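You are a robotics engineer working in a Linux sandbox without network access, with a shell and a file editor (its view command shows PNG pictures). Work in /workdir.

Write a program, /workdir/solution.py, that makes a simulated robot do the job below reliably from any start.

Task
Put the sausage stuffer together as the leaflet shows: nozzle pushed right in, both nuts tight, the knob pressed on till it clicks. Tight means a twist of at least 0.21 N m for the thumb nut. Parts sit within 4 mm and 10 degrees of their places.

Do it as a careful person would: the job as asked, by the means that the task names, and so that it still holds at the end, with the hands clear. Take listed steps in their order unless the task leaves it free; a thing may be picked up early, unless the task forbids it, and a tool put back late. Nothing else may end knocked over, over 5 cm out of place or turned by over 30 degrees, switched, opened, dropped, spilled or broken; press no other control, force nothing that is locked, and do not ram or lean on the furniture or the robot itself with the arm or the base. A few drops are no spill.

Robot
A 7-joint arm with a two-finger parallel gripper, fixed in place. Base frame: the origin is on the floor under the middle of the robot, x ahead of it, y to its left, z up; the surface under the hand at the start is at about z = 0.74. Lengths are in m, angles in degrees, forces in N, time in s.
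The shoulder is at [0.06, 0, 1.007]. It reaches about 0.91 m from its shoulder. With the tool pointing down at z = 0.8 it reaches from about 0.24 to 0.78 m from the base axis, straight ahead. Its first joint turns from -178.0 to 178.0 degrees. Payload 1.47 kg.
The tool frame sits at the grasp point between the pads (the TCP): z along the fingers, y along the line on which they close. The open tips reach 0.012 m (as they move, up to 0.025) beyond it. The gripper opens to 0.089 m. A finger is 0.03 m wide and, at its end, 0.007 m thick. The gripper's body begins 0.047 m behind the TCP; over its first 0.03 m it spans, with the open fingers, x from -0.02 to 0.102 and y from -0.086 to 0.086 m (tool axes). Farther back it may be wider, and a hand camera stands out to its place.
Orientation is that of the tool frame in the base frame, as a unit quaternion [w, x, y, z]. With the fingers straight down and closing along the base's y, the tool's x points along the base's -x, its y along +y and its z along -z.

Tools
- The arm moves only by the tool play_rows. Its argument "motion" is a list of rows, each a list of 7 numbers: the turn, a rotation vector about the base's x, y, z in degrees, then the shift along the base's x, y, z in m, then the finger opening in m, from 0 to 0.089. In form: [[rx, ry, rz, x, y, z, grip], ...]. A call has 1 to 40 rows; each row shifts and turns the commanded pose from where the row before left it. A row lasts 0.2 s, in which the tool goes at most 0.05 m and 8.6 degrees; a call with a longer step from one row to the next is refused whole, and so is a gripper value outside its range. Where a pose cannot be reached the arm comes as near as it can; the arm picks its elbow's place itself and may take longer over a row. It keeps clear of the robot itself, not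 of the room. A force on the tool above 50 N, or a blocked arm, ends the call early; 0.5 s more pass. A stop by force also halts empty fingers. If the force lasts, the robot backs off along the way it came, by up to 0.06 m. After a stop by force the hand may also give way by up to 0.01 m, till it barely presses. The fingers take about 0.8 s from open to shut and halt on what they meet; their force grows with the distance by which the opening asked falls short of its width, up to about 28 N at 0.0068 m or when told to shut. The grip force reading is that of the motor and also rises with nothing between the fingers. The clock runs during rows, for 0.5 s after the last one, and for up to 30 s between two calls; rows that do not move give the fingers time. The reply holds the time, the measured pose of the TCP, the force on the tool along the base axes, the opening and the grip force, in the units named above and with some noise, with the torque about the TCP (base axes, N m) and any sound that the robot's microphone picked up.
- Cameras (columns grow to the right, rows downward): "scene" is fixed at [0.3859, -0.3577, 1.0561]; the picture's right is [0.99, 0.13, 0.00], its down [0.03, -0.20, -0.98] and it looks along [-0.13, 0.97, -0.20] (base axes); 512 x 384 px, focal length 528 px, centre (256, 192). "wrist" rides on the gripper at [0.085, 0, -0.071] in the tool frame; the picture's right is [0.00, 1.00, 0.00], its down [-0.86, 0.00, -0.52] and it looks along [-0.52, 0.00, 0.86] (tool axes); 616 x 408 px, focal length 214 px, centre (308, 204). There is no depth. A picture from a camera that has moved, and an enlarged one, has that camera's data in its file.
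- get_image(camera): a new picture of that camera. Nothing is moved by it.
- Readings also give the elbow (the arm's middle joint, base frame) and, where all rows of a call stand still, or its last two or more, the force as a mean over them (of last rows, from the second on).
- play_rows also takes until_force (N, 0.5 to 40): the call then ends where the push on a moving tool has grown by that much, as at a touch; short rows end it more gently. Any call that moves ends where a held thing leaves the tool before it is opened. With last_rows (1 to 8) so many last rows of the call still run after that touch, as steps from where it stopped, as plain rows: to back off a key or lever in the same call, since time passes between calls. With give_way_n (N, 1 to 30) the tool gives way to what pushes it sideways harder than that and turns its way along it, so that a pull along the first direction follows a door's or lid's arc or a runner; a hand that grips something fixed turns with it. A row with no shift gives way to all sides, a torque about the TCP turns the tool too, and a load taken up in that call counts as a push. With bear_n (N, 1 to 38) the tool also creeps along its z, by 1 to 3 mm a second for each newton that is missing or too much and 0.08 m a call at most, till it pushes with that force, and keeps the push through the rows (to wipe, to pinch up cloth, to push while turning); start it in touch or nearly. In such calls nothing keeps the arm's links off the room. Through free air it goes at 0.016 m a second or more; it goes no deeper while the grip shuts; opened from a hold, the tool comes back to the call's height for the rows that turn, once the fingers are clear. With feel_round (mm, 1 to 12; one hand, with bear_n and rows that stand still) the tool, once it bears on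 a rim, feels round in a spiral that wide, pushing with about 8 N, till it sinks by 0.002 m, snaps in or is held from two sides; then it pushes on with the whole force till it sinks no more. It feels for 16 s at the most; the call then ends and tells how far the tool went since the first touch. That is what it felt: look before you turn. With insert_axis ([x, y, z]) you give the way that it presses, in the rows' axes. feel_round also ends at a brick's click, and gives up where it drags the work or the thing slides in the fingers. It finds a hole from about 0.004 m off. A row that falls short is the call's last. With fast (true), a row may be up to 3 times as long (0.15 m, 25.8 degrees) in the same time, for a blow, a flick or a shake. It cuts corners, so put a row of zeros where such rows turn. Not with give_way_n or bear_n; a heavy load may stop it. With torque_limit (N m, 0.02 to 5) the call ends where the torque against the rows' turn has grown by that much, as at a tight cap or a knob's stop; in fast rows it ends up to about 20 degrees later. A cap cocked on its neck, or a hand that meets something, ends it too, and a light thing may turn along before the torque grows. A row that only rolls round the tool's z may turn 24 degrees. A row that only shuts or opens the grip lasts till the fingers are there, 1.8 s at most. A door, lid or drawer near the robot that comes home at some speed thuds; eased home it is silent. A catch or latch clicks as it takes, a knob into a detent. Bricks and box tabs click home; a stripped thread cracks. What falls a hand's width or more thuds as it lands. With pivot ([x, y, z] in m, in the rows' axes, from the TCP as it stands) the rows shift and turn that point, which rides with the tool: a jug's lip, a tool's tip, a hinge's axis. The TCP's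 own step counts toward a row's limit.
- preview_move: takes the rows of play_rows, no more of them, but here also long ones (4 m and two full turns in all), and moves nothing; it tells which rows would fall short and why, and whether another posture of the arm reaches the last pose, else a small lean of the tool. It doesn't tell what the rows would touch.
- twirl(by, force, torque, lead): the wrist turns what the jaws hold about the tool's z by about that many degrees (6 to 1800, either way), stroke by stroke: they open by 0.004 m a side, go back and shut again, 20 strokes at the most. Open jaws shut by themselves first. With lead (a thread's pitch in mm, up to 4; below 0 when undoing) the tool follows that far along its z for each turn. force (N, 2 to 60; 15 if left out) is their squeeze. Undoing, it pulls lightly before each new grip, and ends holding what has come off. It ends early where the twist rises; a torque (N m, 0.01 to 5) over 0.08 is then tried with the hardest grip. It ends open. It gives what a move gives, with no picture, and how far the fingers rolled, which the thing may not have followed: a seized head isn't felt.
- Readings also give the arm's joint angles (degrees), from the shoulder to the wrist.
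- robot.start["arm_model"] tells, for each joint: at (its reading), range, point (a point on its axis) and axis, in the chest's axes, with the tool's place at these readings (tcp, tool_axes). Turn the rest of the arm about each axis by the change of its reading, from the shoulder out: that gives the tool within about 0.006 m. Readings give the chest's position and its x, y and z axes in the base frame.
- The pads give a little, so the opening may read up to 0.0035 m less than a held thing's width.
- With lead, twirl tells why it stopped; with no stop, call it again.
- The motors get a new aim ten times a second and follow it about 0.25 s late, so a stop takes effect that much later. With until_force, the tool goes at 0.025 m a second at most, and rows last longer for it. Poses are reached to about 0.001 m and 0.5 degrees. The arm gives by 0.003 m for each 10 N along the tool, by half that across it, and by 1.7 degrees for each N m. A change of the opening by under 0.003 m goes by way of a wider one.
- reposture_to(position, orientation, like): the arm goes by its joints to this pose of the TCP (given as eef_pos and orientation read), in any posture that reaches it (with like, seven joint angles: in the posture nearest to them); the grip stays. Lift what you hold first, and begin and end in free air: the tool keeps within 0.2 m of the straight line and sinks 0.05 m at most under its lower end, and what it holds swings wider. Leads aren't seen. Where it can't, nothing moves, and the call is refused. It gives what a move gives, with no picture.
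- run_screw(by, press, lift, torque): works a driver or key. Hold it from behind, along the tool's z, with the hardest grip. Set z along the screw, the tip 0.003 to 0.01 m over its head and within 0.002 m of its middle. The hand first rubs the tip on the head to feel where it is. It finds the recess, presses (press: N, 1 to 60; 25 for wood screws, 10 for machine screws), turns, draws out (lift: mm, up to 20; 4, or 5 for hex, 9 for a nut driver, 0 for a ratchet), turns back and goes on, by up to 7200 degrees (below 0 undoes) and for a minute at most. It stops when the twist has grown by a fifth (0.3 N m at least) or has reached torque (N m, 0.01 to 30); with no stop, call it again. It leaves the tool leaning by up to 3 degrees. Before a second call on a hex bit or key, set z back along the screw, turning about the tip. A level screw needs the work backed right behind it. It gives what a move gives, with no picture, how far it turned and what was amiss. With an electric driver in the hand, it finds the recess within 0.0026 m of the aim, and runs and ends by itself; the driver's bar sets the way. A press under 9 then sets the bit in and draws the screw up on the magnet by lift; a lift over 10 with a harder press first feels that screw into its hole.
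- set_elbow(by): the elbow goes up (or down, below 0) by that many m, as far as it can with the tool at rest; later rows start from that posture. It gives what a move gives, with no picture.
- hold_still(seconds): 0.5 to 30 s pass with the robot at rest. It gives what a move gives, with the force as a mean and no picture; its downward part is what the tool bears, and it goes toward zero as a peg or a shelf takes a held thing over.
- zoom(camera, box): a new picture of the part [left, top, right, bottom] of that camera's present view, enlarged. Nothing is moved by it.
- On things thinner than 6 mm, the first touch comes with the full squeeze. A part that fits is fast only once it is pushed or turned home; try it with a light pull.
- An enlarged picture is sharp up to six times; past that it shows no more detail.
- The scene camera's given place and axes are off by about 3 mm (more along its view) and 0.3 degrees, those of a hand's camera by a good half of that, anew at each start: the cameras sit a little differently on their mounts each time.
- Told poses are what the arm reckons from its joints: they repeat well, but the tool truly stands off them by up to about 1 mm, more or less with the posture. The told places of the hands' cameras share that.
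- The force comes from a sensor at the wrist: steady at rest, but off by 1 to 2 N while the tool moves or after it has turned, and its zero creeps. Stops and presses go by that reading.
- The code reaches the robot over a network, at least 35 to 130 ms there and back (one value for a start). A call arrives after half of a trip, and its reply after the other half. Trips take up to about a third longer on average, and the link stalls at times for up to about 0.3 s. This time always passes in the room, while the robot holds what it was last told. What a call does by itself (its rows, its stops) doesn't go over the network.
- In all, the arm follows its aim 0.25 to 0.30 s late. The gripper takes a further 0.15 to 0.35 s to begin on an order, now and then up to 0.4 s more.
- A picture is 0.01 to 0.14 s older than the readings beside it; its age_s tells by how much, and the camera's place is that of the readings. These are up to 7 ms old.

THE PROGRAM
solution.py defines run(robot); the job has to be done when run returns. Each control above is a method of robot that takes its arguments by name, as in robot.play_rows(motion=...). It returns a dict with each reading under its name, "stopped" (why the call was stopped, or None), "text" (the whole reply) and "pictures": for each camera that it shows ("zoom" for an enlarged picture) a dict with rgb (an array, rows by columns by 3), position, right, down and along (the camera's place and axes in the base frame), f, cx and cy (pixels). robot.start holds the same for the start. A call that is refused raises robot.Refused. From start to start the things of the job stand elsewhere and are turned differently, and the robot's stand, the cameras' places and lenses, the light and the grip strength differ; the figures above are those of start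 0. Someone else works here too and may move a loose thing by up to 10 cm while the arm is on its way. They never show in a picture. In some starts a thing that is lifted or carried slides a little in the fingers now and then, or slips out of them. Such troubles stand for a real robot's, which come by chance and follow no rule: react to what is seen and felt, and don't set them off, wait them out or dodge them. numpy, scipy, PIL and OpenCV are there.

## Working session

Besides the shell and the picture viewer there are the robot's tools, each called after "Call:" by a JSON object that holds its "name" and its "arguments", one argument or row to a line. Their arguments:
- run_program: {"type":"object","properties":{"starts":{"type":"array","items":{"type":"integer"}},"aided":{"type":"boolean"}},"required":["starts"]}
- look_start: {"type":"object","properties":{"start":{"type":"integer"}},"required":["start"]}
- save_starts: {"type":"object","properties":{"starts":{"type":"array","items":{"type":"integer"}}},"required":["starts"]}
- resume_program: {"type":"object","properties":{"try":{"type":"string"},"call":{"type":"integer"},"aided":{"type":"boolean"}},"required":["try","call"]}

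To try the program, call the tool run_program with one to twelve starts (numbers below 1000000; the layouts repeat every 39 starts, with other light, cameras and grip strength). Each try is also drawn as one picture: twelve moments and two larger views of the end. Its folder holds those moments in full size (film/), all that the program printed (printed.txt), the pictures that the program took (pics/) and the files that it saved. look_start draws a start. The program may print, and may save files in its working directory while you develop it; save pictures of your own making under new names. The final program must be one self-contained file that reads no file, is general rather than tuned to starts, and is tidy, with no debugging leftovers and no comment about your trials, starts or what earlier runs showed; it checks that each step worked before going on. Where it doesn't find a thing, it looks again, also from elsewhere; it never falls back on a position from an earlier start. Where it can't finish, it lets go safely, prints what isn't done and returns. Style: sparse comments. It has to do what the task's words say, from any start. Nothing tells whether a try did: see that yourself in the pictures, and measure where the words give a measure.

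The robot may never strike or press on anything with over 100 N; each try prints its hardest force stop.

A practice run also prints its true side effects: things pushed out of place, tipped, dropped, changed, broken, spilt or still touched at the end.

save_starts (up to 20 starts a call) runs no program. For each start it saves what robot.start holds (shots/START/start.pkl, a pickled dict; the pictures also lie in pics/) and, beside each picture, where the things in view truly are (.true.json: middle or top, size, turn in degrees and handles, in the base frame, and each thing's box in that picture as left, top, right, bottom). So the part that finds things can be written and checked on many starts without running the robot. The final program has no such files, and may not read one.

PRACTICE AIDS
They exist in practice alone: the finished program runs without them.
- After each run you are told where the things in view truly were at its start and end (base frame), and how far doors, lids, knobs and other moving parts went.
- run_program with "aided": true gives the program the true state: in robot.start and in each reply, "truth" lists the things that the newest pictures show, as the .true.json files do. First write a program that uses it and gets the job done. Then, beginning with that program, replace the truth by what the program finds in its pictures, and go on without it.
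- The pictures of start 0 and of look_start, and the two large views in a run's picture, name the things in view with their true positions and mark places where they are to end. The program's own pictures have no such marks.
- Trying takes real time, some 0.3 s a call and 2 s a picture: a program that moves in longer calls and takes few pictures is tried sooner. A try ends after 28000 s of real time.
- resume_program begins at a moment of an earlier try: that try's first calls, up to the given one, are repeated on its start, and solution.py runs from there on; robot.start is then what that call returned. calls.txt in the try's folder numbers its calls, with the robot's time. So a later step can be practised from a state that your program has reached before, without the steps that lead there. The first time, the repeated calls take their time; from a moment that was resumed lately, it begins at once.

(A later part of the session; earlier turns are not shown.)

Call:
{"name": "run_program", "arguments": {
  "starts": [79,91,96,97,117,120,122,125,128,131,134,137],
  "aided": true
}}

```text
start 79: the program ran to its end; ended at 1058 s after 333 calls; force stops 0; side effects: none; picture: runs/031_start79/film.png
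truly, at the start (base frame, m): stuffer barrel middle [0.31, 0.241, 0.809], turned 145.0 degrees; stuffer nozzle middle [0.436, 0.36, 0.771], turned -90.0 degrees; stuffer piston middle [0.372, 0.113, 0.837], turned 61.0 degrees; stuffer crossbar middle [0.535, -0.161, 0.76], turned 132.0 degrees; stop ring middle [0.28, 0.089, 0.749], turned 159.0 degrees; thumb nut middle [0.416, -0.033, 0.763], turned -112.0 degrees; thumb nut middle [0.377, -0.092, 0.763], turned 38.0 degrees; palm knob middle [0.316, -0.261, 0.771], turned 83.0 degrees; stuffer frame middle [0.48, 0.09, 0.83], turned -90.0 degrees; long blue board middle [0.45, 0.09, 0.756], turned -90.0 degrees; sausage stuffer leaflet middle [0.727, 0.074, 0.873], turned -89.0 degrees
truly, at the end (base frame, m): stuffer barrel middle [0.468, 0.09, 0.823], turned -90.0 degrees; stuffer nozzle middle [0.402, 0.09, 0.784], turned -89.0 degrees; stuffer piston middle [0.48, 0.09, 0.856], turned 61.0 degrees; stuffer crossbar middle [0.48, 0.09, 0.885], turned 90.0 degrees; stop ring middle [0.481, 0.089, 0.901], turned 159.0 degrees; thumb nut middle [0.479, 0.154, 0.901], turned -112.0 degrees; thumb nut middle [0.479, 0.026, 0.901], turned 24.0 degrees; palm knob middle [0.48, 0.09, 0.943], turned 103.0 degrees; stuffer frame middle [0.479, 0.09, 0.83], turned -90.0 degrees; long blue board middle [0.45, 0.09, 0.756], turned -90.0 degrees; sausage stuffer leaflet middle [0.727, 0.074, 0.873], turned -89.0 degrees
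trying again: the first nut is not where it was
trying again: the part slipped out of the fingers
trying again: the part slipped out of the fingers
The stuffer is put together.

start 91: the program ran to its end; ended at 804 s after 238 calls; force stops 0; side effects: none; picture: runs/031_start91/film.png
truly, at the start (base frame, m): stuffer barrel middle [0.275, 0.608, 0.809], turned -20.0 degrees; stuffer nozzle middle [0.124, 0.634, 0.771], turned -45.0 degrees; stuffer piston middle [0.444, 0.287, 0.837], turned 57.0 degrees; stuffer crossbar middle [0.609, 0.282, 0.76], turned -43.0 degrees; stop ring middle [0.471, 0.421, 0.763], turned -91.0 degrees; thumb nut middle [0.291, 0.361, 0.763], turned -84.0 degrees; thumb nut middle [0.403, 0.231, 0.763], turned 66.0 degrees; palm knob middle [0.515, 0.214, 0.771], turned -33.0 degrees
truly, at the end (base frame, m): stuffer barrel middle [0.338, 0.466, 0.823], turned -46.0 degrees; stuffer nozzle middle [0.29, 0.42, 0.784], turned -45.0 degrees; stuffer piston middle [0.346, 0.474, 0.856], turned 86.0 degrees; stuffer crossbar middle [0.346, 0.474, 0.885], turned -45.0 degrees; stop ring middle [0.346, 0.474, 0.901], turned -31.0 degrees; thumb nut middle [0.392, 0.428, 0.901], turned -108.0 degrees; thumb nut middle [0.301, 0.519, 0.901], turned 72.0 degrees; palm knob middle [0.346, 0.474, 0.943], turned -4.0 degrees; stuffer frame middle [0.346, 0.474, 0.83], turned -45.0 degrees; long blue board middle [0.325, 0.453, 0.756], turned -45.0 degrees; sausage stuffer leaflet middle [0.577, 0.599, 0.873], turned -45.0 degrees
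The stuffer is put together.

start 96: the program ran to its end; ended at 999 s after 314 calls; force stops 0; side effects: none; picture: runs/031_start96/film.png
truly, at the start (base frame, m): stuffer barrel middle [0.34, 0.17, 0.809], turned -154.0 degrees; stuffer nozzle middle [0.436, 0.46, 0.771], turned -90.0 degrees; stuffer piston middle [0.571, 0.042, 0.837], turned -90.0 degrees; stuffer crossbar middle [0.506, -0.081, 0.76], turned 66.0 degrees; stop ring middle [0.496, 0.074, 0.763], turned -8.0 degrees; thumb nut middle [0.358, 0.045, 0.763], turned 149.0 degrees; thumb nut middle [0.285, -0.014, 0.754], turned 102.0 degrees; palm knob middle [0.312, -0.086, 0.771], turned 57.0 degrees
truly, at the end (base frame, m): stuffer barrel middle [0.468, 0.19, 0.823], turned -90.0 degrees; stuffer nozzle middle [0.402, 0.19, 0.784], turned -89.0 degrees; stuffer piston middle [0.48, 0.19, 0.856], turned -76.0 degrees; stuffer crossbar middle [0.48, 0.189, 0.885], turned 90.0 degrees; stop ring middle [0.481, 0.191, 0.901], turned -10.0 degrees; thumb nut middle [0.479, 0.126, 0.901], turned 135.0 degrees; thumb nut middle [0.48, 0.254, 0.901], turned 105.0 degrees; palm knob middle [0.48, 0.19, 0.943], turned 118.0 degrees; stuffer frame middle [0.48, 0.19, 0.83], turned -90.0 degrees; long blue board middle [0.45, 0.19, 0.756], turned -90.0 degrees; sausage stuffer leaflet middle [0.728, 0.19, 0.873], turned -90.0 degrees
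trying again: the part slipped out of the fingers
The stuffer is put together.

start 97: the program ran to its end; ended at 856 s after 236 calls; force stops 0; side effects: none; picture: runs/031_start97/film.png
truly, at the start (base frame, m): stuffer barrel middle [0.272, 0.213, 0.809], turned -168.0 degrees; stuffer nozzle middle [0.386, 0.41, 0.771], turned -90.0 degrees; stuffer piston middle [0.381, -0.24, 0.837], turned -136.0 degrees; stuffer crossbar middle [0.272, 0.068, 0.76], turned -95.0 degrees; stop ring middle [0.42, 0.311, 0.763], turned 28.0 degrees; thumb nut middle [0.337, 0.074, 0.763], turned -173.0 degrees; thumb nut middle [0.254, -0.083, 0.763], turned -145.0 degrees; palm knob middle [0.257, -0.163, 0.771], turned -88.0 degrees; stuffer frame middle [0.43, 0.14, 0.83], turned -90.0 degrees; long blue board middle [0.4, 0.14, 0.756], turned -90.0 degrees
truly, at the end (base frame, m): stuffer barrel middle [0.418, 0.139, 0.823], turned -90.0 degrees; stuffer nozzle middle [0.352, 0.139, 0.784], turned -89.0 degrees; stuffer piston middle [0.43, 0.139, 0.856], turned -77.0 degrees; stuffer crossbar middle [0.43, 0.14, 0.885], turned -90.0 degrees; stop ring middle [0.431, 0.14, 0.901], turned 12.0 degrees; thumb nut middle [0.43, 0.076, 0.901], turned 46.0 degrees; thumb nut middle [0.43, 0.204, 0.901], turned -109.0 degrees; palm knob middle [0.43, 0.14, 0.943], turned -29.0 degrees; stuffer frame middle [0.43, 0.14, 0.83], turned -90.0 degrees; long blue board middle [0.4, 0.14, 0.756], turned -90.0 degrees; sausage stuffer leaflet middle [0.672, 0.086, 0.873], turned -90.0 degrees
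The stuffer is put together.

start 117: the program ran to its end; ended at 963 s after 296 calls; force stops 0; side effects: none; picture: runs/031_start117/film.png
truly, at the start (base frame, m): stuffer barrel middle [0.275, 0.678, 0.809], turned -20.0 degrees; stuffer nozzle middle [0.125, 0.704, 0.771], turned -45.0 degrees; stuffer piston middle [0.237, 0.469, 0.837], turned 75.0 degrees; stuffer crossbar middle [0.481, 0.413, 0.76], turned 149.0 degrees; stop ring middle [0.271, 0.383, 0.763], turned 6.0 degrees; thumb nut middle [0.345, 0.41, 0.763], turned 86.0 degrees; thumb nut middle [0.326, 0.283, 0.754], turned -45.0 degrees; palm knob middle [0.431, 0.236, 0.771], turned 105.0 degrees; stuffer frame middle [0.346, 0.544, 0.83], turned -45.0 degrees; long blue board middle [0.325, 0.523, 0.756], turned -45.0 degrees
truly, at the end (base frame, m): stuffer barrel middle [0.339, 0.536, 0.823], turned -44.0 degrees; stuffer nozzle middle [0.293, 0.488, 0.784], turned -42.0 degrees; stuffer piston middle [0.346, 0.545, 0.856], turned 61.0 degrees; stuffer crossbar middle [0.347, 0.545, 0.885], turned 135.0 degrees; stop ring middle [0.346, 0.545, 0.901], turned 6.0 degrees; thumb nut middle [0.392, 0.499, 0.901], turned 79.0 degrees; thumb nut middle [0.301, 0.59, 0.901], turned -59.0 degrees; palm knob middle [0.346, 0.545, 0.943], turned 136.0 degrees; stuffer frame middle [0.347, 0.544, 0.83], turned -45.0 degrees; long blue board middle [0.325, 0.523, 0.756], turned -45.0 degrees; sausage stuffer leaflet middle [0.529, 0.71, 0.873], turned -43.0 degrees
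The stuffer is put together.

start 120: the program ran to its end; ended at 894 s after 256 calls; force stops 0; side effects: none; picture: runs/031_start120/film.png
truly, at the start (base frame, m): stuffer barrel middle [0.258, 0.671, 0.809], turned 76.0 degrees; stuffer nozzle middle [0.16, 0.739, 0.771], turned -45.0 degrees; stuffer piston middle [0.595, 0.26, 0.837], turned -133.0 degrees; stuffer crossbar middle [0.584, 0.447, 0.76], turned -154.0 degrees; stop ring middle [0.398, 0.367, 0.763], turned -92.0 degrees; thumb nut middle [0.404, 0.287, 0.754], turned 119.0 degrees; thumb nut middle [0.508, 0.359, 0.763], turned 121.0 degrees; palm knob middle [0.488, 0.231, 0.771], turned -67.0 degrees; long blue board middle [0.361, 0.559, 0.756], turned -45.0 degrees; stuffer frame middle [0.382, 0.58, 0.83], turned -45.0 degrees
truly, at the end (base frame, m): stuffer barrel middle [0.373, 0.572, 0.823], turned -45.0 degrees; stuffer nozzle middle [0.327, 0.526, 0.784], turned -44.0 degrees; stuffer piston middle [0.382, 0.581, 0.856], turned -103.0 degrees; stuffer crossbar middle [0.382, 0.58, 0.885], turned -45.0 degrees; stop ring middle [0.382, 0.581, 0.901], turned -62.0 degrees; thumb nut middle [0.337, 0.625, 0.901], turned -164.0 degrees; thumb nut middle [0.427, 0.534, 0.901], turned 115.0 degrees; palm knob middle [0.382, 0.581, 0.943], turned -51.0 degrees; stuffer frame middle [0.382, 0.58, 0.83], turned -45.0 degrees; long blue board middle [0.361, 0.559, 0.756], turned -45.0 degrees; sausage stuffer leaflet middle [0.551, 0.749, 0.873], turned -45.0 degrees
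The stuffer is put together.

start 122: the program ran to its end; ended at 863 s after 256 calls; force stops 0; side effects: none; picture: runs/031_start122/film.png
truly, at the start (base frame, m): stuffer barrel middle [0.674, 0.235, 0.809], turned -65.0 degrees; stuffer nozzle middle [0.586, 0.36, 0.771], turned -90.0 degrees; stuffer piston middle [0.467, 0.187, 0.837], turned -66.0 degrees; stuffer crossbar middle [0.666, -0.2, 0.76], turned 140.0 degrees; stop ring middle [0.476, -0.016, 0.763], turned -10.0 degrees; thumb nut middle [0.562, -0.04, 0.763], turned -143.0 degrees; thumb nut middle [0.504, -0.168, 0.763], turned 0.0 degrees; palm knob middle [0.485, -0.274, 0.771], turned -113.0 degrees; stuffer frame middle [0.63, 0.09, 0.83], turned -90.0 degrees; long blue board middle [0.6, 0.09, 0.756], turned -90.0 degrees
truly, at the end (base frame, m): stuffer barrel middle [0.619, 0.09, 0.823], turned -90.0 degrees; stuffer nozzle middle [0.553, 0.09, 0.784], turned -89.0 degrees; stuffer piston middle [0.63, 0.09, 0.856], turned -81.0 degrees; stuffer crossbar middle [0.63, 0.09, 0.885], turned 90.0 degrees; stop ring middle [0.63, 0.091, 0.901], turned 5.0 degrees; thumb nut middle [0.63, 0.154, 0.901], turned -138.0 degrees; thumb nut middle [0.63, 0.026, 0.901], turned -10.0 degrees; palm knob middle [0.63, 0.09, 0.943], turned -69.0 degrees; stuffer frame middle [0.63, 0.09, 0.83], turned -90.0 degrees; long blue board middle [0.6, 0.09, 0.756], turned -90.0 degrees; sausage stuffer leaflet middle [0.876, 0.074, 0.873], turned -88.0 degrees
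trying again: the second nut is not where it was
The stuffer is put together.

start 125: the program ran to its end; ended at 1111 s after 315 calls; force stops 0; side effects: none; picture: runs/031_start125/film.png
truly, at the start (base frame, m): stuffer barrel middle [0.132, 0.625, 0.809], turned 47.0 degrees; stuffer nozzle middle [0.018, 0.669, 0.771], turned -45.0 degrees; stuffer piston middle [0.423, 0.167, 0.837], turned 48.0 degrees; stuffer crossbar middle [0.398, 0.364, 0.76], turned 135.0 degrees; stop ring middle [0.209, 0.289, 0.763], turned 46.0 degrees; thumb nut middle [0.265, 0.305, 0.763], turned 70.0 degrees; thumb nut middle [0.314, 0.182, 0.763], turned 165.0 degrees; palm knob middle [0.37, 0.213, 0.771], turned 0.0 degrees; stuffer frame middle [0.24, 0.509, 0.83], turned -45.0 degrees; long blue board middle [0.219, 0.488, 0.756], turned -45.0 degrees; sausage stuffer leaflet middle [0.445, 0.647, 0.873], turned -45.0 degrees
truly, at the end (base frame, m): stuffer barrel middle [0.258, 0.374, 0.787], turned 42.0 degrees; stuffer nozzle middle [0.186, 0.389, 0.773], turned 56.0 degrees; stuffer piston middle [0.31, 0.283, 0.772], turned 24.0 degrees; stuffer crossbar middle [0.399, 0.362, 0.76], turned 135.0 degrees; stop ring middle [0.209, 0.289, 0.763], turned 46.0 degrees; thumb nut middle [0.265, 0.305, 0.763], turned 70.0 degrees; thumb nut middle [0.314, 0.182, 0.763], turned 165.0 degrees; palm knob middle [0.401, 0.174, 0.771], turned 66.0 degrees
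trying again: the part slipped out of the fingers
trying again: the part slipped out of the fingers
trying again: there is no free way
Stopped: not to be seen: piston. Not done: piston in the barrel, crossbar on the posts, first nut tight, second nut tight, stop ring on the rod, knob clicked on, last check of the nozzle

start 128: the program ran to its end; ended at 806 s after 233 calls; force stops 0; side effects: none; picture: runs/031_start128/film.png
truly, at the start (base frame, m): stuffer barrel middle [0.295, 0.167, 0.809], turned -85.0 degrees; stuffer nozzle middle [0.386, 0.36, 0.771], turned -90.0 degrees; stuffer piston middle [0.454, -0.067, 0.837], turned -170.0 degrees; stuffer crossbar middle [0.453, -0.225, 0.76], turned 150.0 degrees; stop ring middle [0.253, 0.028, 0.763], turned 90.0 degrees; thumb nut middle [0.3, -0.092, 0.763], turned 107.0 degrees; thumb nut middle [0.32, -0.161, 0.763], turned 6.0 degrees; palm knob middle [0.298, -0.252, 0.771], turned 30.0 degrees; stuffer frame middle [0.43, 0.09, 0.83], turned -90.0 degrees; long blue board middle [0.4, 0.09, 0.756], turned -90.0 degrees; sausage stuffer leaflet middle [0.68, 0.078, 0.873], turned -91.0 degrees
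truly, at the end (base frame, m): stuffer barrel middle [0.418, 0.091, 0.823], turned -90.0 degrees; stuffer nozzle middle [0.353, 0.091, 0.784], turned -89.0 degrees; stuffer piston middle [0.43, 0.091, 0.856], turned -141.0 degrees; stuffer crossbar middle [0.429, 0.09, 0.885], turned -90.0 degrees; stop ring middle [0.429, 0.09, 0.901], turned 89.0 degrees; thumb nut middle [0.43, 0.154, 0.901], turned 123.0 degrees; thumb nut middle [0.43, 0.026, 0.901], turned 12.0 degrees; palm knob middle [0.43, 0.091, 0.943], turned 90.0 degrees; stuffer frame middle [0.43, 0.09, 0.83], turned -90.0 degrees; long blue board middle [0.4, 0.09, 0.756], turned -90.0 degrees; sausage stuffer leaflet middle [0.68, 0.078, 0.873], turned -91.0 degrees
The stuffer is put together.

start 131: the program ran to its end; ended at 1202 s after 359 calls; force stops 0; side effects: none; picture: runs/031_start131/film.png
truly, at the start (base frame, m): stuffer barrel middle [0.136, 0.424, 0.809], turned 136.0 degrees; stuffer nozzle middle [0.089, 0.598, 0.771], turned -45.0 degrees; stuffer piston middle [0.23, 0.383, 0.837], turned -19.0 degrees; stuffer crossbar middle [0.456, 0.292, 0.76], turned -74.0 degrees; stop ring middle [0.461, 0.409, 0.763], turned 166.0 degrees; thumb nut middle [0.297, 0.296, 0.763], turned 100.0 degrees; thumb nut middle [0.428, 0.206, 0.763], turned 53.0 degrees; palm knob middle [0.458, 0.141, 0.771], turned -121.0 degrees
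truly, at the end (base frame, m): stuffer barrel middle [0.303, 0.431, 0.823], turned -46.0 degrees; stuffer nozzle middle [0.256, 0.384, 0.784], turned -44.0 degrees; stuffer piston middle [0.311, 0.438, 0.856], turned -20.0 degrees; stuffer crossbar middle [0.311, 0.438, 0.885], turned -45.0 degrees; stop ring middle [0.312, 0.439, 0.901], turned -150.0 degrees; thumb nut middle [0.266, 0.484, 0.901], turned 106.0 degrees; thumb nut middle [0.356, 0.393, 0.901], turned 38.0 degrees; palm knob middle [0.311, 0.438, 0.943], turned -77.0 degrees; stuffer frame middle [0.311, 0.439, 0.83], turned -45.0 degrees; long blue board middle [0.29, 0.417, 0.756], turned -45.0 degrees; sausage stuffer leaflet middle [0.495, 0.601, 0.873], turned -46.0 degrees
trying again: the barrel is not where it was
trying again: the barrel is not to be seen in its place
trying again: the barrel does not sit right
The stuffer is put together.

start 134: the program ran to its end; ended at 1014 s after 320 calls; force stops 0; side effects: none; picture: runs/031_start134/film.png
truly, at the start (base frame, m): stuffer barrel middle [0.474, 0.235, 0.809], turned -65.0 degrees; stuffer nozzle middle [0.386, 0.36, 0.771], turned -90.0 degrees; stuffer piston middle [0.348, 0.252, 0.837], turned 119.0 degrees; stuffer crossbar middle [0.367, -0.242, 0.76], turned 108.0 degrees; stop ring middle [0.239, 0.228, 0.751], turned -87.0 degrees; thumb nut middle [0.294, 0.033, 0.763], turned -50.0 degrees; thumb nut middle [0.239, -0.142, 0.754], turned 68.0 degrees; palm knob middle [0.251, -0.231, 0.771], turned -76.0 degrees; stuffer frame middle [0.43, 0.09, 0.83], turned -90.0 degrees; long blue board middle [0.4, 0.09, 0.756], turned -90.0 degrees; sausage stuffer leaflet middle [0.68, 0.088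, 0.873], turned -90.0 degrees
truly, at the end (base frame, m): stuffer barrel middle [0.418, 0.09, 0.823], turned -90.0 degrees; stuffer nozzle middle [0.352, 0.09, 0.784], turned -89.0 degrees; stuffer piston middle [0.43, 0.09, 0.856], turned 90.0 degrees; stuffer crossbar middle [0.429, 0.09, 0.885], turned 90.0 degrees; stop ring middle [0.43, 0.091, 0.901], turned 125.0 degrees; thumb nut middle [0.43, 0.026, 0.901], turned -115.0 degrees; thumb nut middle [0.43, 0.154, 0.901], turned 139.0 degrees; palm knob middle [0.43, 0.09, 0.943], turned -1.0 degrees; stuffer frame middle [0.43, 0.09, 0.83], turned -90.0 degrees; long blue board middle [0.4, 0.09, 0.756], turned -90.0 degrees; sausage stuffer leaflet middle [0.68, 0.088, 0.873], turned -90.0 degrees
trying again: the stop ring is not where it was
The stuffer is put together.

start 137: the program ran to its end; ended at 791 s after 227 calls; force stops 0; side effects: none; picture: runs/031_start137/film.png
truly, at the start (base frame, m): stuffer barrel middle [0.524, 0.185, 0.809], turned -65.0 degrees; stuffer nozzle middle [0.436, 0.31, 0.771], turned -90.0 degrees; stuffer piston middle [0.478, -0.102, 0.837], turned 89.0 degrees; stuffer crossbar middle [0.503, -0.24, 0.76], turned -122.0 degrees; stop ring middle [0.436, 0.197, 0.763], turned 21.0 degrees; thumb nut middle [0.336, -0.088, 0.763], turned 71.0 degrees; thumb nut middle [0.383, -0.23, 0.763], turned -166.0 degrees; palm knob middle [0.35, -0.284, 0.771], turned -88.0 degrees; stuffer frame middle [0.48, 0.04, 0.83], turned -90.0 degrees; long blue board middle [0.45, 0.04, 0.756], turned -90.0 degrees; sausage stuffer leaflet middle [0.723, 0.036, 0.873], turned -89.0 degrees
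truly, at the end (base frame, m): stuffer barrel middle [0.468, 0.04, 0.823], turned -91.0 degrees; stuffer nozzle middle [0.402, 0.042, 0.784], turned -90.0 degrees; stuffer piston middle [0.48, 0.04, 0.856], turned 104.0 degrees; stuffer crossbar middle [0.48, 0.04, 0.885], turned -90.0 degrees; stop ring middle [0.48, 0.04, 0.901], turned 4.0 degrees; thumb nut middle [0.479, -0.024, 0.901], turned 65.0 degrees; thumb nut middle [0.48, 0.104, 0.901], turned -104.0 degrees; palm knob middle [0.48, 0.04, 0.943], turned -45.0 degrees; stuffer frame middle [0.48, 0.04, 0.83], turned -90.0 degrees; long blue board middle [0.45, 0.04, 0.756], turned -90.0 degrees; sausage stuffer leaflet middle [0.723, 0.036, 0.873], turned -89.0 degrees
The stuffer is put together.
```

```bash
cd /workdir; grep -n "STEP piston" -A75 runs/031_start125/log.txt | cut -c1-230
```

```text
116:STEP piston in the barrel
117-  #77 go<travel<take t=207/615 p=[0.4224, 0.167, 0.9665] F=[0.9, 0.3, 0.0] g=0.0324 q=[41, -14, -15, 131, -4, 63, -2] 
118-  #78 pic wrist f=736 look<refit<take
119-   @ piston refit 0.83 moved 0.1 c=[422.9 167.  837.5] tilt=0.0 yaw=0.0 ERR=[-0.1 -0.   0.5] true tilt=0 yaw=48.0
120-  #79 pic wrist f=214 look<check_surroundings<take
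121-  #80 take<carry<bring t=208/618 p=[0.4235, 0.167, 0.9668] F=[0.7, 0.5, -0.4] g=0.0324 q=[41, -13, -15, 130, -4, 63, -2] 
122-  #81 feel<take<carry t=212/622 p=[0.423, 0.167, 0.8922] F=[0.2, -0.4, 0.1] g=0.0324 q=[40, -8, -16, 138, -3, 50, -3] 
123-  #82 grip<take<carry t=214/624 p=[0.4231, 0.167, 0.8923] F=[0.2, -0.2, 0.0] g=0.0116 q=[40, -8, -16, 138, -3, 50, -3] 
124-  #83 pic wrist f=339 look<look_at_load<take
125-   @ piston gripped, 137 edges c=[422.9 167.  837.5] tilt=0.1 yaw=0.0 ERR=[-0.1 -0.  -0.5] true tilt=0 yaw=49.0
126-  #84 nudge<lift<carry t=215/626 p=[0.4228, 0.1667, 0.922] F=[0.1, 0.0, -0.9] g=0.0116 q=[40, -10, -15, 136, -3, 55, -3] 
127-  #85 pic wrist f=339 look<look_at_load<check_hold
128-   hold piston 0.93 [ 0.  0. -0.] [ 0.  0. -0.]
129-   @ piston held c=[422.6 166.6 867.2] tilt=0.0 yaw=0.0 ERR=[-0.4 -0.4  0.2] true tilt=0 yaw=49.0
130-  #86 go<travel<insert t=226/642 p=[0.3302, 0.5248, 1.0205] F=[-0.2, 0.3, 0.6] g=0.0 q=[63, 23, 0, 77, 0, 80, -3] stopped in row 32: the held thing left the tool; the commanded pose is
131-  #87 grip<withdraw<attempt t=227/644 p=[0.3309, 0.5239, 1.0186] F=[0.1, -0.1, -0.1] g=0.0119 q=[63, 24, -1, 77, 0, 80, -2] 
132-  #88 nudge<withdraw<attempt t=228/644 p=[0.3312, 0.524, 1.054] F=[-0.1, 0.2, 0.1] g=0.0119 q=[63, 24, 0, 71, 0, 86, -2] 
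133-  #89 go<travel<overlook t=232/648 p=[0.3687, 0.281, 1.0479] F=[-0.1, 0.0, -0.2] g=0.0119 q=[52, -24, -9, 131, -4, 58, 1] 
134-  #90 pic wrist f=322 look<locate<attempt
135-  #91 go<travel<overlook t=236/652 p=[0.1914, 0.4581, 1.0482] F=[0.2, -0.5, 0.0] g=0.0119 q=[61, -11, 15, 119, -6, 59, 34] 
136-  #92 pic wrist f=323 look<locate<attempt
137-  #93 go<travel<overlook t=240/656 p=[0.0151, 0.6345, 1.0482] F=[0.1, -0.3, -0.1] g=0.0119 q=[80, 27, 26, 73, -25, 76, 62] 
138-  #94 pic wrist f=322 look<locate<attempt
139-   @ piston candidate 0.64 c=[295.9 389.8 768.3] tilt=98.6 yaw=-39.1 ERR=[-1.1 -0.2 -1.7] true tilt=98 yaw=178.0
140-  #95 go<travel<views_round t=254/679 p=[0.2964, 0.3895, 0.9736] F=[-0.2, 0.0, 0.1] g=0.0119 q=[49, -3, 9, 119, 1, 64, 80] 
141-  #96 grip<views_round<study t=256/681 p=[0.2964, 0.3896, 0.9736] F=[-0.4, -0.3, 0.1] g=0.088 q=[49, -3, 9, 119, 1, 64, 80] 
142-  #97 pic wrist f=511 look<views_round<study
143-  #98 go<travel<views_round t=261/685 p=[0.2967, 0.3893, 0.9738] F=[-0.5, -0.1, 0.3] g=0.088 q=[50, -3, 9, 119, 0, 64, -80] 
144-  #99 pic wrist f=622 look<views_round<study
145-   @ piston studied 0.64 c=[296.8 389.9 770.8] tilt=98.5 yaw=-38.8 ERR=[-0.2 -0.1  0.8] true tilt=98 yaw=178.0
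146-  #100 go<travel<take t=272/704 p=[0.2702, 0.3551, 0.8508] F=[-0.3, 0.0, 0.0] g=0.0321 q=[51, 0, 9, 138, 0, 42, 8] 
147-  #101 pic wrist f=357 look<refit<take
148-   @ piston refit 0.70 moved 0.1 c=[296.7 389.9 770.9] tilt=98.5 yaw=-38.8 ERR=[-0.3 -0.1  0.9] true tilt=98 yaw=178.0
149-  #102 pic wrist f=214 look<check_surroundings<take
150-  #103 take<carry<bring t=274/708 p=[0.2701, 0.3553, 0.851] F=[0.1, -0.3, 0.0] g=0.0321 q=[51, 0, 9, 138, 0, 42, 8] 
151-  #104 feel<take<carry t=278/710 p=[0.2706, 0.3564, 0.7792] F=[0.4, 0.0, 0.0] g=0.0321 q=[51, 10, 9, 140, -3, 30, 11] 
152-  #105 grip<take<carry t=280/713 p=[0.2706, 0.3564, 0.7794] F=[-0.5, 0.5, 0.6] g=0.0116 q=[51, 10, 9, 140, -3, 30, 10] 
153-  #106 pic wrist f=227 look<look_at_load<take
154-   @ piston gripped, 49 edges c=[297.1 389.6 770.9] tilt=98.5 yaw=-38.6 ERR=[0.1 0.6 1.9] true tilt=98 yaw=176.0
155-  #107 nudge<lift<carry t=281/717 p=[0.2702, 0.3553, 0.8093] F=[0.0, -0.2, -0.5] g=0.0116 q=[50, 5, 9, 140, -2, 35, 9] 
156-  #108 pic wrist f=226 look<look_at_load<check_hold
157-   hold piston 0.81 [ 0. -0. -0.] [-0. -0.  0.]
158-   @ piston held c=[296.7 388.4 800.6] tilt=98.2 yaw=-38.7 ERR=[-0.3  0.4  1.6] true tilt=98 yaw=175.0
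159-  #109 go<travel<insert t=290/738 p=[0.2897, 0.374, 0.8903] F=[0.0, 0.1, 0.9] g=0.0 q=[49, 0, 10, 131, 0, 49, 8] stopped in row 7: the held thing left the tool; the commanded pose is 
160-  #110 grip<withdraw<attempt t=291/740 p=[0.289, 0.3731, 0.8887] F=[0.1, 0.3, -0.1] g=0.0119 q=[49, 0, 10, 131, 0, 49, 8] 
161-  #111 nudge<withdraw<attempt t=294/742 p=[0.2888, 0.3737, 1.0536] F=[-0.1, -0.4, -0.3] g=0.0119 q=[48, -8, 10, 111, 1, 77, 7] 
162-  #112 go<travel<overlook t=297/744 p=[0.3666, 0.2802, 1.0487] F=[-0.2, 0.3, 0.2] g=0.0119 q=[41, -24, 1, 131, 1, 58, -4] 
163-  #113 pic wrist f=322 look<locate<attempt
164-  #114 go<travel<overlook t=300/748 p=[0.1889, 0.4567, 1.0481] F=[-0.4, 0.3, 0.1] g=0.0119 q=[49, -12, 26, 119, -2, 59, 31] 
165-  #115 pic wrist f=321 look<locate<attempt
166-  #116 go<travel<overlook t=304/752 p=[0.0122, 0.6335, 1.048] F=[-0.2, 0.6, -0.1] g=0.0119 q=[76, 28, 33, 72, -28, 77, 64] 
167-  #117 pic wrist f=322 look<locate<attempt
168-   @ piston candidate 0.63 c=[288.9 384.1 769.4] tilt=98.5 yaw=-37.5 ERR=[-0.1  0.1 -0.6] true tilt=98 yaw=160.0
169-  #118 raise_elbow<travel<views_round t=315/772 p=[0.0126, 0.6333, 1.048] F=[-0.2, 0.4, -0.2] g=0.0119 q=[86, 26, 17, 73, -20, 74, 60]  out of reach, approached as far as the arm can: row 1
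170-  #119 go<travel<views_round t=320/776 p=[0.2888, 0.3841, 0.9754] F=[0.2, 0.3, -0.3] g=0.0119 q=[61, -5, -2, 121, 0, 64, 80] 
171-  #120 grip<views_round<study t=322/778 p=[0.2888, 0.3842, 0.9754] F=[0.3, 0.1, 0.0] g=0.0875 q=[61, -5, -2, 121, 0, 64, 80] 
172-  #121 pic wrist f=511 look<views_round<study
173-  #122 go<travel<views_round t=327/783 p=[0.2888, 0.3848, 0.9757] F=[-0.5, -0.4, -0.1] g=0.0875 q=[63, -4, -3, 120, 0, 64, -80] 
174-  #123 pic wrist f=627 look<views_round<study
175-   @ piston studied 0.59 c=[289.4 384.3 770.9] tilt=98.3 yaw=-37.6 ERR=[0.4 0.3 0.9] true tilt=98 yaw=160.0
176-  #124 go<travel<take t=338/800 p=[0.2912, 0.3878, 0.8529] F=[0.0, 0.3, -0.5] g=0.0275 q=[66, 6, -7, 130, 2, 44, 6] 
177-  #125 pic wrist f=420 look<refit<take
178-   @ piston refit 0.61 moved 0.2 c=[289.3 384.4 770.8] tilt=97.9 yaw=-37.6 ERR=[0.3 0.4 0.8] true tilt=98 yaw=160.0
179-  #126 pic wrist f=214 look<check_surroundings<take
180-  #127 take<carry<bring t=340/804 p=[0.2913, 0.3877, 0.852] F=[0.2, 0.6, -0.4] g=0.0275 q=[66, 6, -7, 130, 2, 44, 6] 
181-  #128 feel<take<carry t=344/808 p=[0.2907, 0.3879, 0.7822] F=[-0.1, -0.3, 0.0] g=0.0275 q=[65, 15, -6, 133, 3, 32, 4] 
182-  #129 grip<take<carry t=345/809 p=[0.2907, 0.3878, 0.7823] F=[-0.1, -0.3, 0.2] g=0.0116 q=[65, 15, -6, 133, 3, 32, 4] 
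183-  #130 pic wrist f=281 look<look_at_load<take
184-   @ piston gripped, 95 edges c=[288.5 385.  770.8] tilt=97.9 yaw=-37.9 ERR=[0.5 0.  0.8] true tilt=98 yaw=159.0
185-  #131 nudge<lift<carry t=347/813 p=[0.2916, 0.3878, 0.812] F=[0.1, -0.2, -0.3] g=0.0116 q=[65, 11, -6, 132, 2, 37, 5] 
186-  #132 pic wrist f=281 look<look_at_load<check_hold
187-   hold piston 0.91 [0. 0. 0.] [0. 0. 0.]
188-   @ piston held c=[289.4 385.  800.5] tilt=97.8 yaw=-37.9 ERR=[ 0.4 -0.   1.5] true tilt=98 yaw=159.0
189-  #133 go<travel<insert t=360/838 p=[0.137, 0.6589, 0.8082] F=[0.1, -0.3, -0.3] g=0.0116 q=[83, 48, 0, 72, 0, 60, 38] 
190-  #134 pic wrist f=284 look<look_at_load<check_hold
191-   hold piston 0.92 [ 0.  0. -0.] [ 0.  0. -0.]
```

View /workdir/runs/031_start125/film.png

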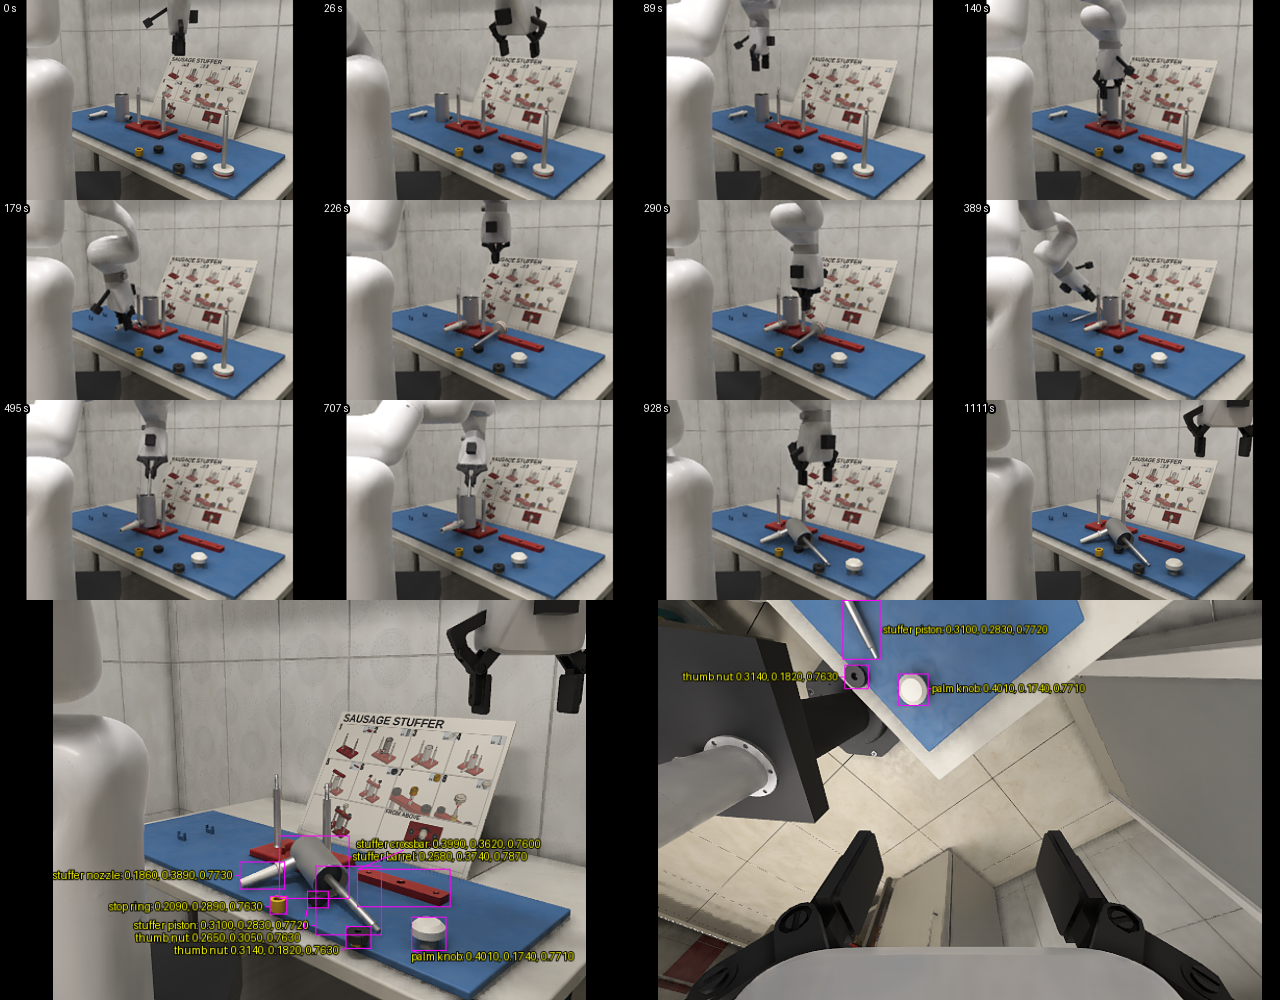

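```bash
cd /workdir && sed -n 192,300p runs/031_start125/log.txt | cut -c1-250 | sed 's/stopped in row \([0-9]*\): the force on the tool changed.*/TOUCH r\1/'
```

```text
   @ piston held c=[134.3 656.3 796.7] tilt=97.1 yaw=-45.0 ERR=[0.3 0.3 0.7] true tilt=97 yaw=151.0
  #135 place_exactly<insert<carry t=362/841 p=[0.1368, 0.6591, 0.7925] F=[0.4, -0.4, -0.4] g=0.0116 q=[83, 50, 0, 72, 0, 58, 38] 
  #136 feel<slide_in<insert t=364/846 p=[0.1371, 0.6598, 0.7824] F=[-0.6, 0.0, 0.4] g=0.0116 q=[83, 50, 0, 73, 0, 56, 38] TOUCH r9
   short piston 0.9
  #137 grip<release<carry t=365/849 p=[0.1371, 0.6589, 0.7825] F=[-0.3, 0.0, 0.0] g=0.0316 q=[83, 51, 1, 73, 0, 57, 38] 
  #138 nudge<release<carry t=367/851 p=[0.1372, 0.6594, 0.8477] F=[-0.2, 0.2, -0.2] g=0.0316 q=[82, 46, 1, 70, 0, 65, 38] 
  #139 go<travel<views_round t=370/853 p=[0.1337, 0.6559, 0.9746] F=[-0.3, -0.1, -0.2] g=0.0316 q=[86, 42, -4, 55, 4, 83, 78] 
  #140 grip<views_round<study t=372/855 p=[0.1337, 0.6559, 0.9747] F=[-0.4, -0.1, -0.4] g=0.0883 q=[86, 42, -4, 55, 4, 83, 78] 
  #141 pic wrist f=471 look<views_round<study
  #142 go<travel<views_round t=377/860 p=[0.1338, 0.6556, 0.9749] F=[-1.2, -0.2, -0.1] g=0.0883 q=[74, 43, 20, 55, -14, 84, -74] 
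  #143 pic wrist f=491 look<views_round<study
   @ piston studied 0.69 c=[139.8 651.6 770.4] tilt=98.1 yaw=-52.0 ERR=[-0.2  0.6  1.4] true tilt=98 yaw=-83.0
  #144 go<travel<take t=389/875 p=[0.1461, 0.6585, 0.8553] F=[-1.0, 0.5, 0.2] g=0.0316 q=[109, 34, -24, 103, -53, 27, 98] 
  #145 pic wrist f=382 look<refit<take
   @ piston refit 0.74 moved 0.2 c=[139.7 651.6 770.2] tilt=98.2 yaw=-52.0 ERR=[-0.3  0.6  1.2] true tilt=98 yaw=-83.0
  #146 pic wrist f=214 look<check_surroundings<take
  #147 take<carry<bring t=391/880 p=[0.1462, 0.6584, 0.8555] F=[-0.8, 0.4, 0.3] g=0.0316 q=[109, 34, -24, 103, -53, 27, 98] 
  #148 feel<take<carry t=396/884 p=[0.1469, 0.6588, 0.7847] F=[-0.4, -0.3, -0.4] g=0.0316 q=[110, 44, -26, 101, -57, 21, 107] 
  #149 grip<take<carry t=397/886 p=[0.1469, 0.6588, 0.7848] F=[-0.1, -0.2, -0.2] g=0.0116 q=[110, 44, -26, 101, -57, 21, 107] 
  #150 pic wrist f=275 look<look_at_load<take
   @ piston gripped, 70 edges c=[139.  652.6 770.3] tilt=98.2 yaw=-51.9 ERR=[-1.  -0.4  1.3] true tilt=98 yaw=-84.0
  #151 nudge<lift<carry t=399/890 p=[0.1469, 0.6584, 0.8152] F=[0.0, 0.0, -1.2] g=0.0116 q=[109, 40, -25, 102, -55, 24, 103] 
  #152 pic wrist f=275 look<look_at_load<check_hold
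   hold piston 0.94 [-0.  0.  0.] [-0.  0.  0.]
   @ piston held c=[138.9 652.2 800.7] tilt=98.0 yaw=-51.9 ERR=[-0.1  0.2  1.7] true tilt=98 yaw=-84.0
  #153 go<travel<insert t=415/921 p=[0.3253, 0.3787, 0.8826] F=[1.0, -0.2, -1.3] g=0.0116 q=[89, 23, -44, 106, 24, 77, 12] 
  #154 go<travel<insert t=418/925 p=[0.3135, 0.3656, 0.8506] F=[1.0, -0.6, -1.8] g=0.0116 q=[66, 53, -30, 71, 30, 118, 3] 
  #155 pic wrist f=269 look<look_at_load<check_hold
   hold piston 0.87 [-0. -0. -0.] [ 0. -0. -0.]
   @ piston held c=[302.4 359.1 862.8] tilt=0.6 yaw=-59.7 ERR=[ 0.4  1.1 -0.2] true tilt=1 yaw=18.0
  #156 place_exactly<insert<carry t=419/929 p=[0.3137, 0.366, 0.8349] F=[0.7, -0.5, -1.4] g=0.0116 q=[66, 54, -30, 72, 30, 116, 3] 
  #157 place_exactly<insert<carry t=420/930 p=[0.3148, 0.3657, 0.8356] F=[0.7, -0.6, -1.5] g=0.0116 q=[66, 54, -30, 71, 30, 116, 3] 
  #158 feel<slide_in<insert t=422/934 p=[0.3146, 0.366, 0.8257] F=[0.4, -0.7, 0.5] g=0.0116 q=[65, 55, -29, 71, 30, 115, 3] TOUCH r9
   short piston 0.4
  #159 grip<release<carry t=423/936 p=[0.3146, 0.3661, 0.8257] F=[0.6, -0.2, 0.4] g=0.0321 q=[65, 55, -29, 71, 30, 115, 3] 
  #160 nudge<release<carry t=427/938 p=[0.3149, 0.3657, 0.9926] F=[0.3, -0.5, 0.3] g=0.0321 q=[62, 46, -30, 58, 29, 135, 9] 
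  #161 pic wrist f=527 look<refit<settle
   @ piston refit 0.85 moved 1.6 c=[302.4 358.9 837.5] tilt=0.0 yaw=-60.0 ERR=[0.4 0.9 0.5] true tilt=0 yaw=18.0
  #162 go<travel<take t=430/944 p=[0.3034, 0.3591, 0.9655] F=[0.0, 0.6, 0.5] g=0.0321 q=[86, -7, -29, 124, -4, 63, -1] 
  #163 pic wrist f=728 look<refit<take
   @ piston refit 0.74 moved 0.3 c=[302.4 358.6 837.5] tilt=0.0 yaw=-60.0 ERR=[0.4 0.6 0.5] true tilt=0 yaw=18.0
  #164 pic wrist f=214 look<check_surroundings<take
  #165 take<carry<bring t=432/947 p=[0.3033, 0.3591, 0.9656] F=[-0.1, 0.4, 0.4] g=0.0321 q=[86, -7, -29, 124, -4, 63, -1] 
  #166 feel<take<carry t=436/950 p=[0.3027, 0.3586, 0.8915] F=[-0.3, -0.3, 0.1] g=0.0316 q=[85, -1, -29, 131, -1, 50, -3] 
  #167 grip<take<carry t=438/953 p=[0.3026, 0.3586, 0.8915] F=[-0.4, -0.1, 0.2] g=0.0116 q=[85, -1, -29, 131, -1, 50, -3] 
  #168 pic wrist f=336 look<look_at_load<take
   @ piston gripped, 135 edges c=[302.5 358.5 837.5] tilt=0.1 yaw=-60.0 ERR=[ 0.5  0.5 -0.5] true tilt=0 yaw=18.0
  #169 nudge<lift<carry t=439/957 p=[0.3027, 0.3581, 0.9215] F=[-0.1, -0.1, -0.9] g=0.0116 q=[84, -4, -28, 129, -2, 55, -2] 
  #170 pic wrist f=336 look<look_at_load<check_hold
   hold piston 0.96 [ 0. -0. -0.] [ 0.  0. -0.]
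   @ piston held c=[302.4 358.1 867.5] tilt=0.2 yaw=-60.0 ERR=[-0.6  0.1 -0.5] true tilt=0 yaw=18.0
  #171 go<travel<insert t=447/972 p=[0.2414, 0.5091, 1.0404] F=[0.0, -0.2, -1.1] g=0.0116 q=[93, 14, -27, 89, 6, 79, -6] 
  #172 pic wrist f=334 look<look_at_load<check_hold
   hold piston 0.87 [-0.3 -0.  -0. ] [-1.7  0.8 21.2]
   @ piston held c=[240.8 507.  965.2] tilt=0.3 yaw=-47.7 ERR=[-0.2  1.   1.2] true tilt=0 yaw=26.0
  #173 pic wrist f=545 look<insert<carry
   @ frame assembly 0.67 0.93 c=[240.  509.1 830.5] tilt=0.0 yaw=-45.0 ERR=[0.  0.1 0.5] true tilt=0 yaw=-45.0
   @ barrel as base c=[232.4 501.5 823. ] tilt=0.0 yaw=-46.5 ERR=[0.4 0.5 0. ] true tilt=0 yaw=-47.0
  #174 place_exactly<insert<carry t=449/978 p=[0.2418, 0.5115, 1.0412] F=[-0.6, 0.1, -1.1] g=0.0116 q=[93, 15, -26, 88, 7, 80, -7] 
  #175 place_exactly<insert<carry t=450/979 p=[0.2418, 0.5115, 1.0414] F=[-0.3, 0.0, -1.2] g=0.0116 q=[93, 15, -26, 88, 7, 80, -7] 
  #176 feel<slide_in<insert t=459/996 p=[0.2422, 0.5112, 0.9607] F=[0.4, -0.3, -0.6] g=0.0116 q=[92, 16, -24, 99, 8, 67, -8] 
  #177 feel<slide_in<insert t=463/1003 p=[0.2421, 0.512, 0.937] F=[-0.1, 0.9, 0.2] g=0.0116 q=[94, 18, -27, 102, 9, 64, -9] TOUCH r16
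   short piston 6.3
  #178 slide_in<insert<carry t=480/1044 p=[0.2423, 0.5141, 0.936] F=[-0.9, -0.1, 7.4] g=0.0116 q=[91, 17, -23, 102, 8, 63, -9]  the tool went since the first touch: [0.0002, 0.0026, -0.0009]
  #179 feel<slide_in<insert t=481/1048 p=[0.2428, 0.5137, 0.9361] F=[0.2, 0.0, 0.1] g=0.0116 q=[91, 17, -23, 102, 8, 63, -8] TOUCH r4
   short piston 5.4
  #180 pic wrist f=424 look<look_at_load<check_hold
   hold piston 0.68 [-0.  20.3 -0. ] [52.   0.2  1. ]
   @ piston held c=[248.9 534.3 854.4] tilt=20.5 yaw=-44.9 ERR=[ 7.9 25.3 -1.6] true tilt=1 yaw=30.0
  #181 nudge<lift<insert t=484/1055 p=[0.242, 0.5126, 0.9656] F=[0.0, -0.4, -1.0] g=0.0116 q=[91, 16, -23, 99, 7, 67, -8] 
  #182 pic wrist f=358 look<look_at_load<check_hold
   hold piston 0.47 [-0.  0.  0.] [0. 0. 0.]
   @ piston held c=[248.1 533.  883.8] tilt=20.3 yaw=-44.9 ERR=[ 7.1 24.  -2.2] true tilt=0 yaw=30.0
  #183 pic wrist f=412 look<insert<carry
   @ frame assembly 0.67 0.81 c=[240.3 509.4 830.5] tilt=0.0 yaw=-45.0 ERR=[0.3 0.4 0.5] true tilt=0 yaw=-45.0
   @ barrel as base c=[232.7 501.8 823. ] tilt=0.0 yaw=-46.5 ERR=[ 0.7  0.8 -0. ] true tilt=0 yaw=-48.0
  #184 place_exactly<insert<carry t=487/1064 p=[0.2431, 0.5175, 1.0492] F=[0.2, 0.0, -3.1] g=0.0116 q=[79, 43, -20, 41, 11, 118, -8] 
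  #185 feel<slide_in<insert t=495/1084 p=[0.243, 0.5175, 0.9691] F=[-0.2, 0.3, -1.0] g=0.0116 q=[84, 38, -22, 64, 11, 101, -9] 
  #186 feel<slide_in<insert t=499/1094 p=[0.2431, 0.5175, 0.9458] F=[-0.2, 0.3, 0.9] g=0.0116 q=[84, 38, -22, 68, 10, 97, -9] TOUCH r16
   short piston 6.3
  #187 slide_in<insert<carry t=516/1141 p=[0.2437, 0.5152, 0.9446] F=[-0.3, 1.3, 7.2] g=0.0116 q=[83, 37, -19, 70, 9, 96, -8]  the tool went since the first touch: [0.0004, -0.0022, -0.001]
  #188 feel<slide_in<insert t=517/1145 p=[0.2427, 0.5149, 0.9445] F=[-0.3, 0.8, 0.7] g=0.0116 q=[83, 36, -19, 70, 9, 96, -8] TOUCH r4
   short piston 5.0
  #189 pic wrist f=354 look<look_at_load<check_hold
   hold piston 0.69 [ 0.7 23.9 -0.4] [ 63.2  -1.1 -31.8]
   @ piston held c=[251.1 541.5 860.7] tilt=23.8 yaw=-44.3 ERR=[13.1 44.5 -8.3] true tilt=7 yaw=28.0
  #190 nudge<lift<insert t=520/1152 p=[0.2428, 0.5136, 0.9745] F=[0.0, 0.2, -0.3] g=0.0116 q=[82, 36, -19, 65, 8, 102, -8] 
  #191 pic wrist f=288 look<look_at_load<check_hold
   hold piston 0.58 [ 0.  24.1  0. ] [ 42.7   0.1 -59.4]
   @ piston held c=[260.6 571.2 910.4] tilt=47.6 yaw=-37.7 ERR=[23.6 74.2 11.4] true tilt=6 yaw=28.0
  #192 pic wrist f=337 look<insert<carry
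   @ frame assembly 0.73 0.83 c=[240.5 509.2 830.5] tilt=0.0 yaw=-45.0 ERR=[0.5 0.2 0.5] true tilt=0 yaw=-45.0
   @ barrel as base c=[232.8 501.7 823. ] tilt=0.0 yaw=-46.5 ERR=[  7.8  17.7 -12. ] true tilt=6 yaw=-49.0
  #193 place_exactly<insert<carry t=522/1159 p=[0.2431, 0.5148, 0.9891] F=[0.7, 0.5, -3.2] g=0.0116 q=[75, 57, -16, 27, 11, 127, -7]  out of reach, approached as far as the arm can: row 2 (row 2: the arm is stretched; short by 0.011 m and 6.0 degrees
  #194 feel<slide_in<insert t=524/1164 p=[0.2425, 0.5144, 0.9805] F=[-0.6, -0.7, -0.5] g=0.0116 q=[76, 54, -16, 33, 10, 124, -7] TOUCH r8
   short piston 69.5
  #195 slide_in<insert<carry t=541/1206 p=[0.242, 0.5149, 0.9761] F=[0.1, 0.3, 6.4] g=0.0116 q=[76, 54, -15, 35, 9, 123, -6]  the tool went since the first touch: [-0.0002, 0.0013, -0.0044]
  #196 feel<slide_in<insert t=542/1209 p=[0.2416, 0.5154, 0.9757] F=[-0.4, -0.7, 0.0] g=0.0116 q=[76, 54, -15, 34, 9, 123, -7] TOUCH r3
   short piston 64.6
  #197 slide_in<insert<carry t=560/1258 p=[0.2416, 0.5159, 0.9721] F=[-1.1, 0.3, 6.5] g=0.0116 q=[76, 53, -14, 37, 7, 121, -8]  the tool went since the first touch: [-0.0001, 0.0007, -0.0036]
  #198 feel<slide_in<insert t=561/1262 p=[0.2417, 0.516, 0.9718] F=[-0.2, -0.2, 0.6] g=0.0116 q=[76, 53, -14, 37, 7, 121, -8] TOUCH r3
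   short piston 61.0
  #199 slide_in<insert<carry t=578/1308 p=[0.2436, 0.515, 0.9682] F=[0.1, 1.9, 7.6] g=0.0116 q=[76, 52, -12, 40, 6, 119, -8]  the tool went since the first touch: [0.0018, -0.0006, -0.0035]
  #200 feel<slide_in<insert t=580/1311 p=[0.2431, 0.5148, 0.9679] F=[-0.3, -0.1, 0.6] g=0.0116 q=[76, 51, -12, 40, 6, 119, -8] TOUCH r4
   short piston 57.4
  #201 slide_in<insert<carry t=597/1354 p=[0.2434, 0.5122, 0.9645] F=[0.4, 2.0, 6.3] g=0.0116 q=[76, 50, -11, 44, 5, 117, -6]  the tool went since the first touch: [-0.0004, -0.002, -0.0034]
  #202 feel<slide_in<insert t=598/1357 p=[0.2434, 0.5119, 0.9644] F=[-0.3, -0.2, 0.2] g=0.0116 q=[76, 49, -10, 45, 5, 117, -7] TOUCH r3
   short piston 54.1
  #203 slide_in<insert<carry t=615/1402 p=[0.2435, 0.5102, 0.9608] F=[-0.3, 0.6, 7.6] g=0.0116 q=[75, 48, -9, 47, 4, 115, -7]  the tool went since the first touch: [-0.0001, -0.0012, -0.0034]
```

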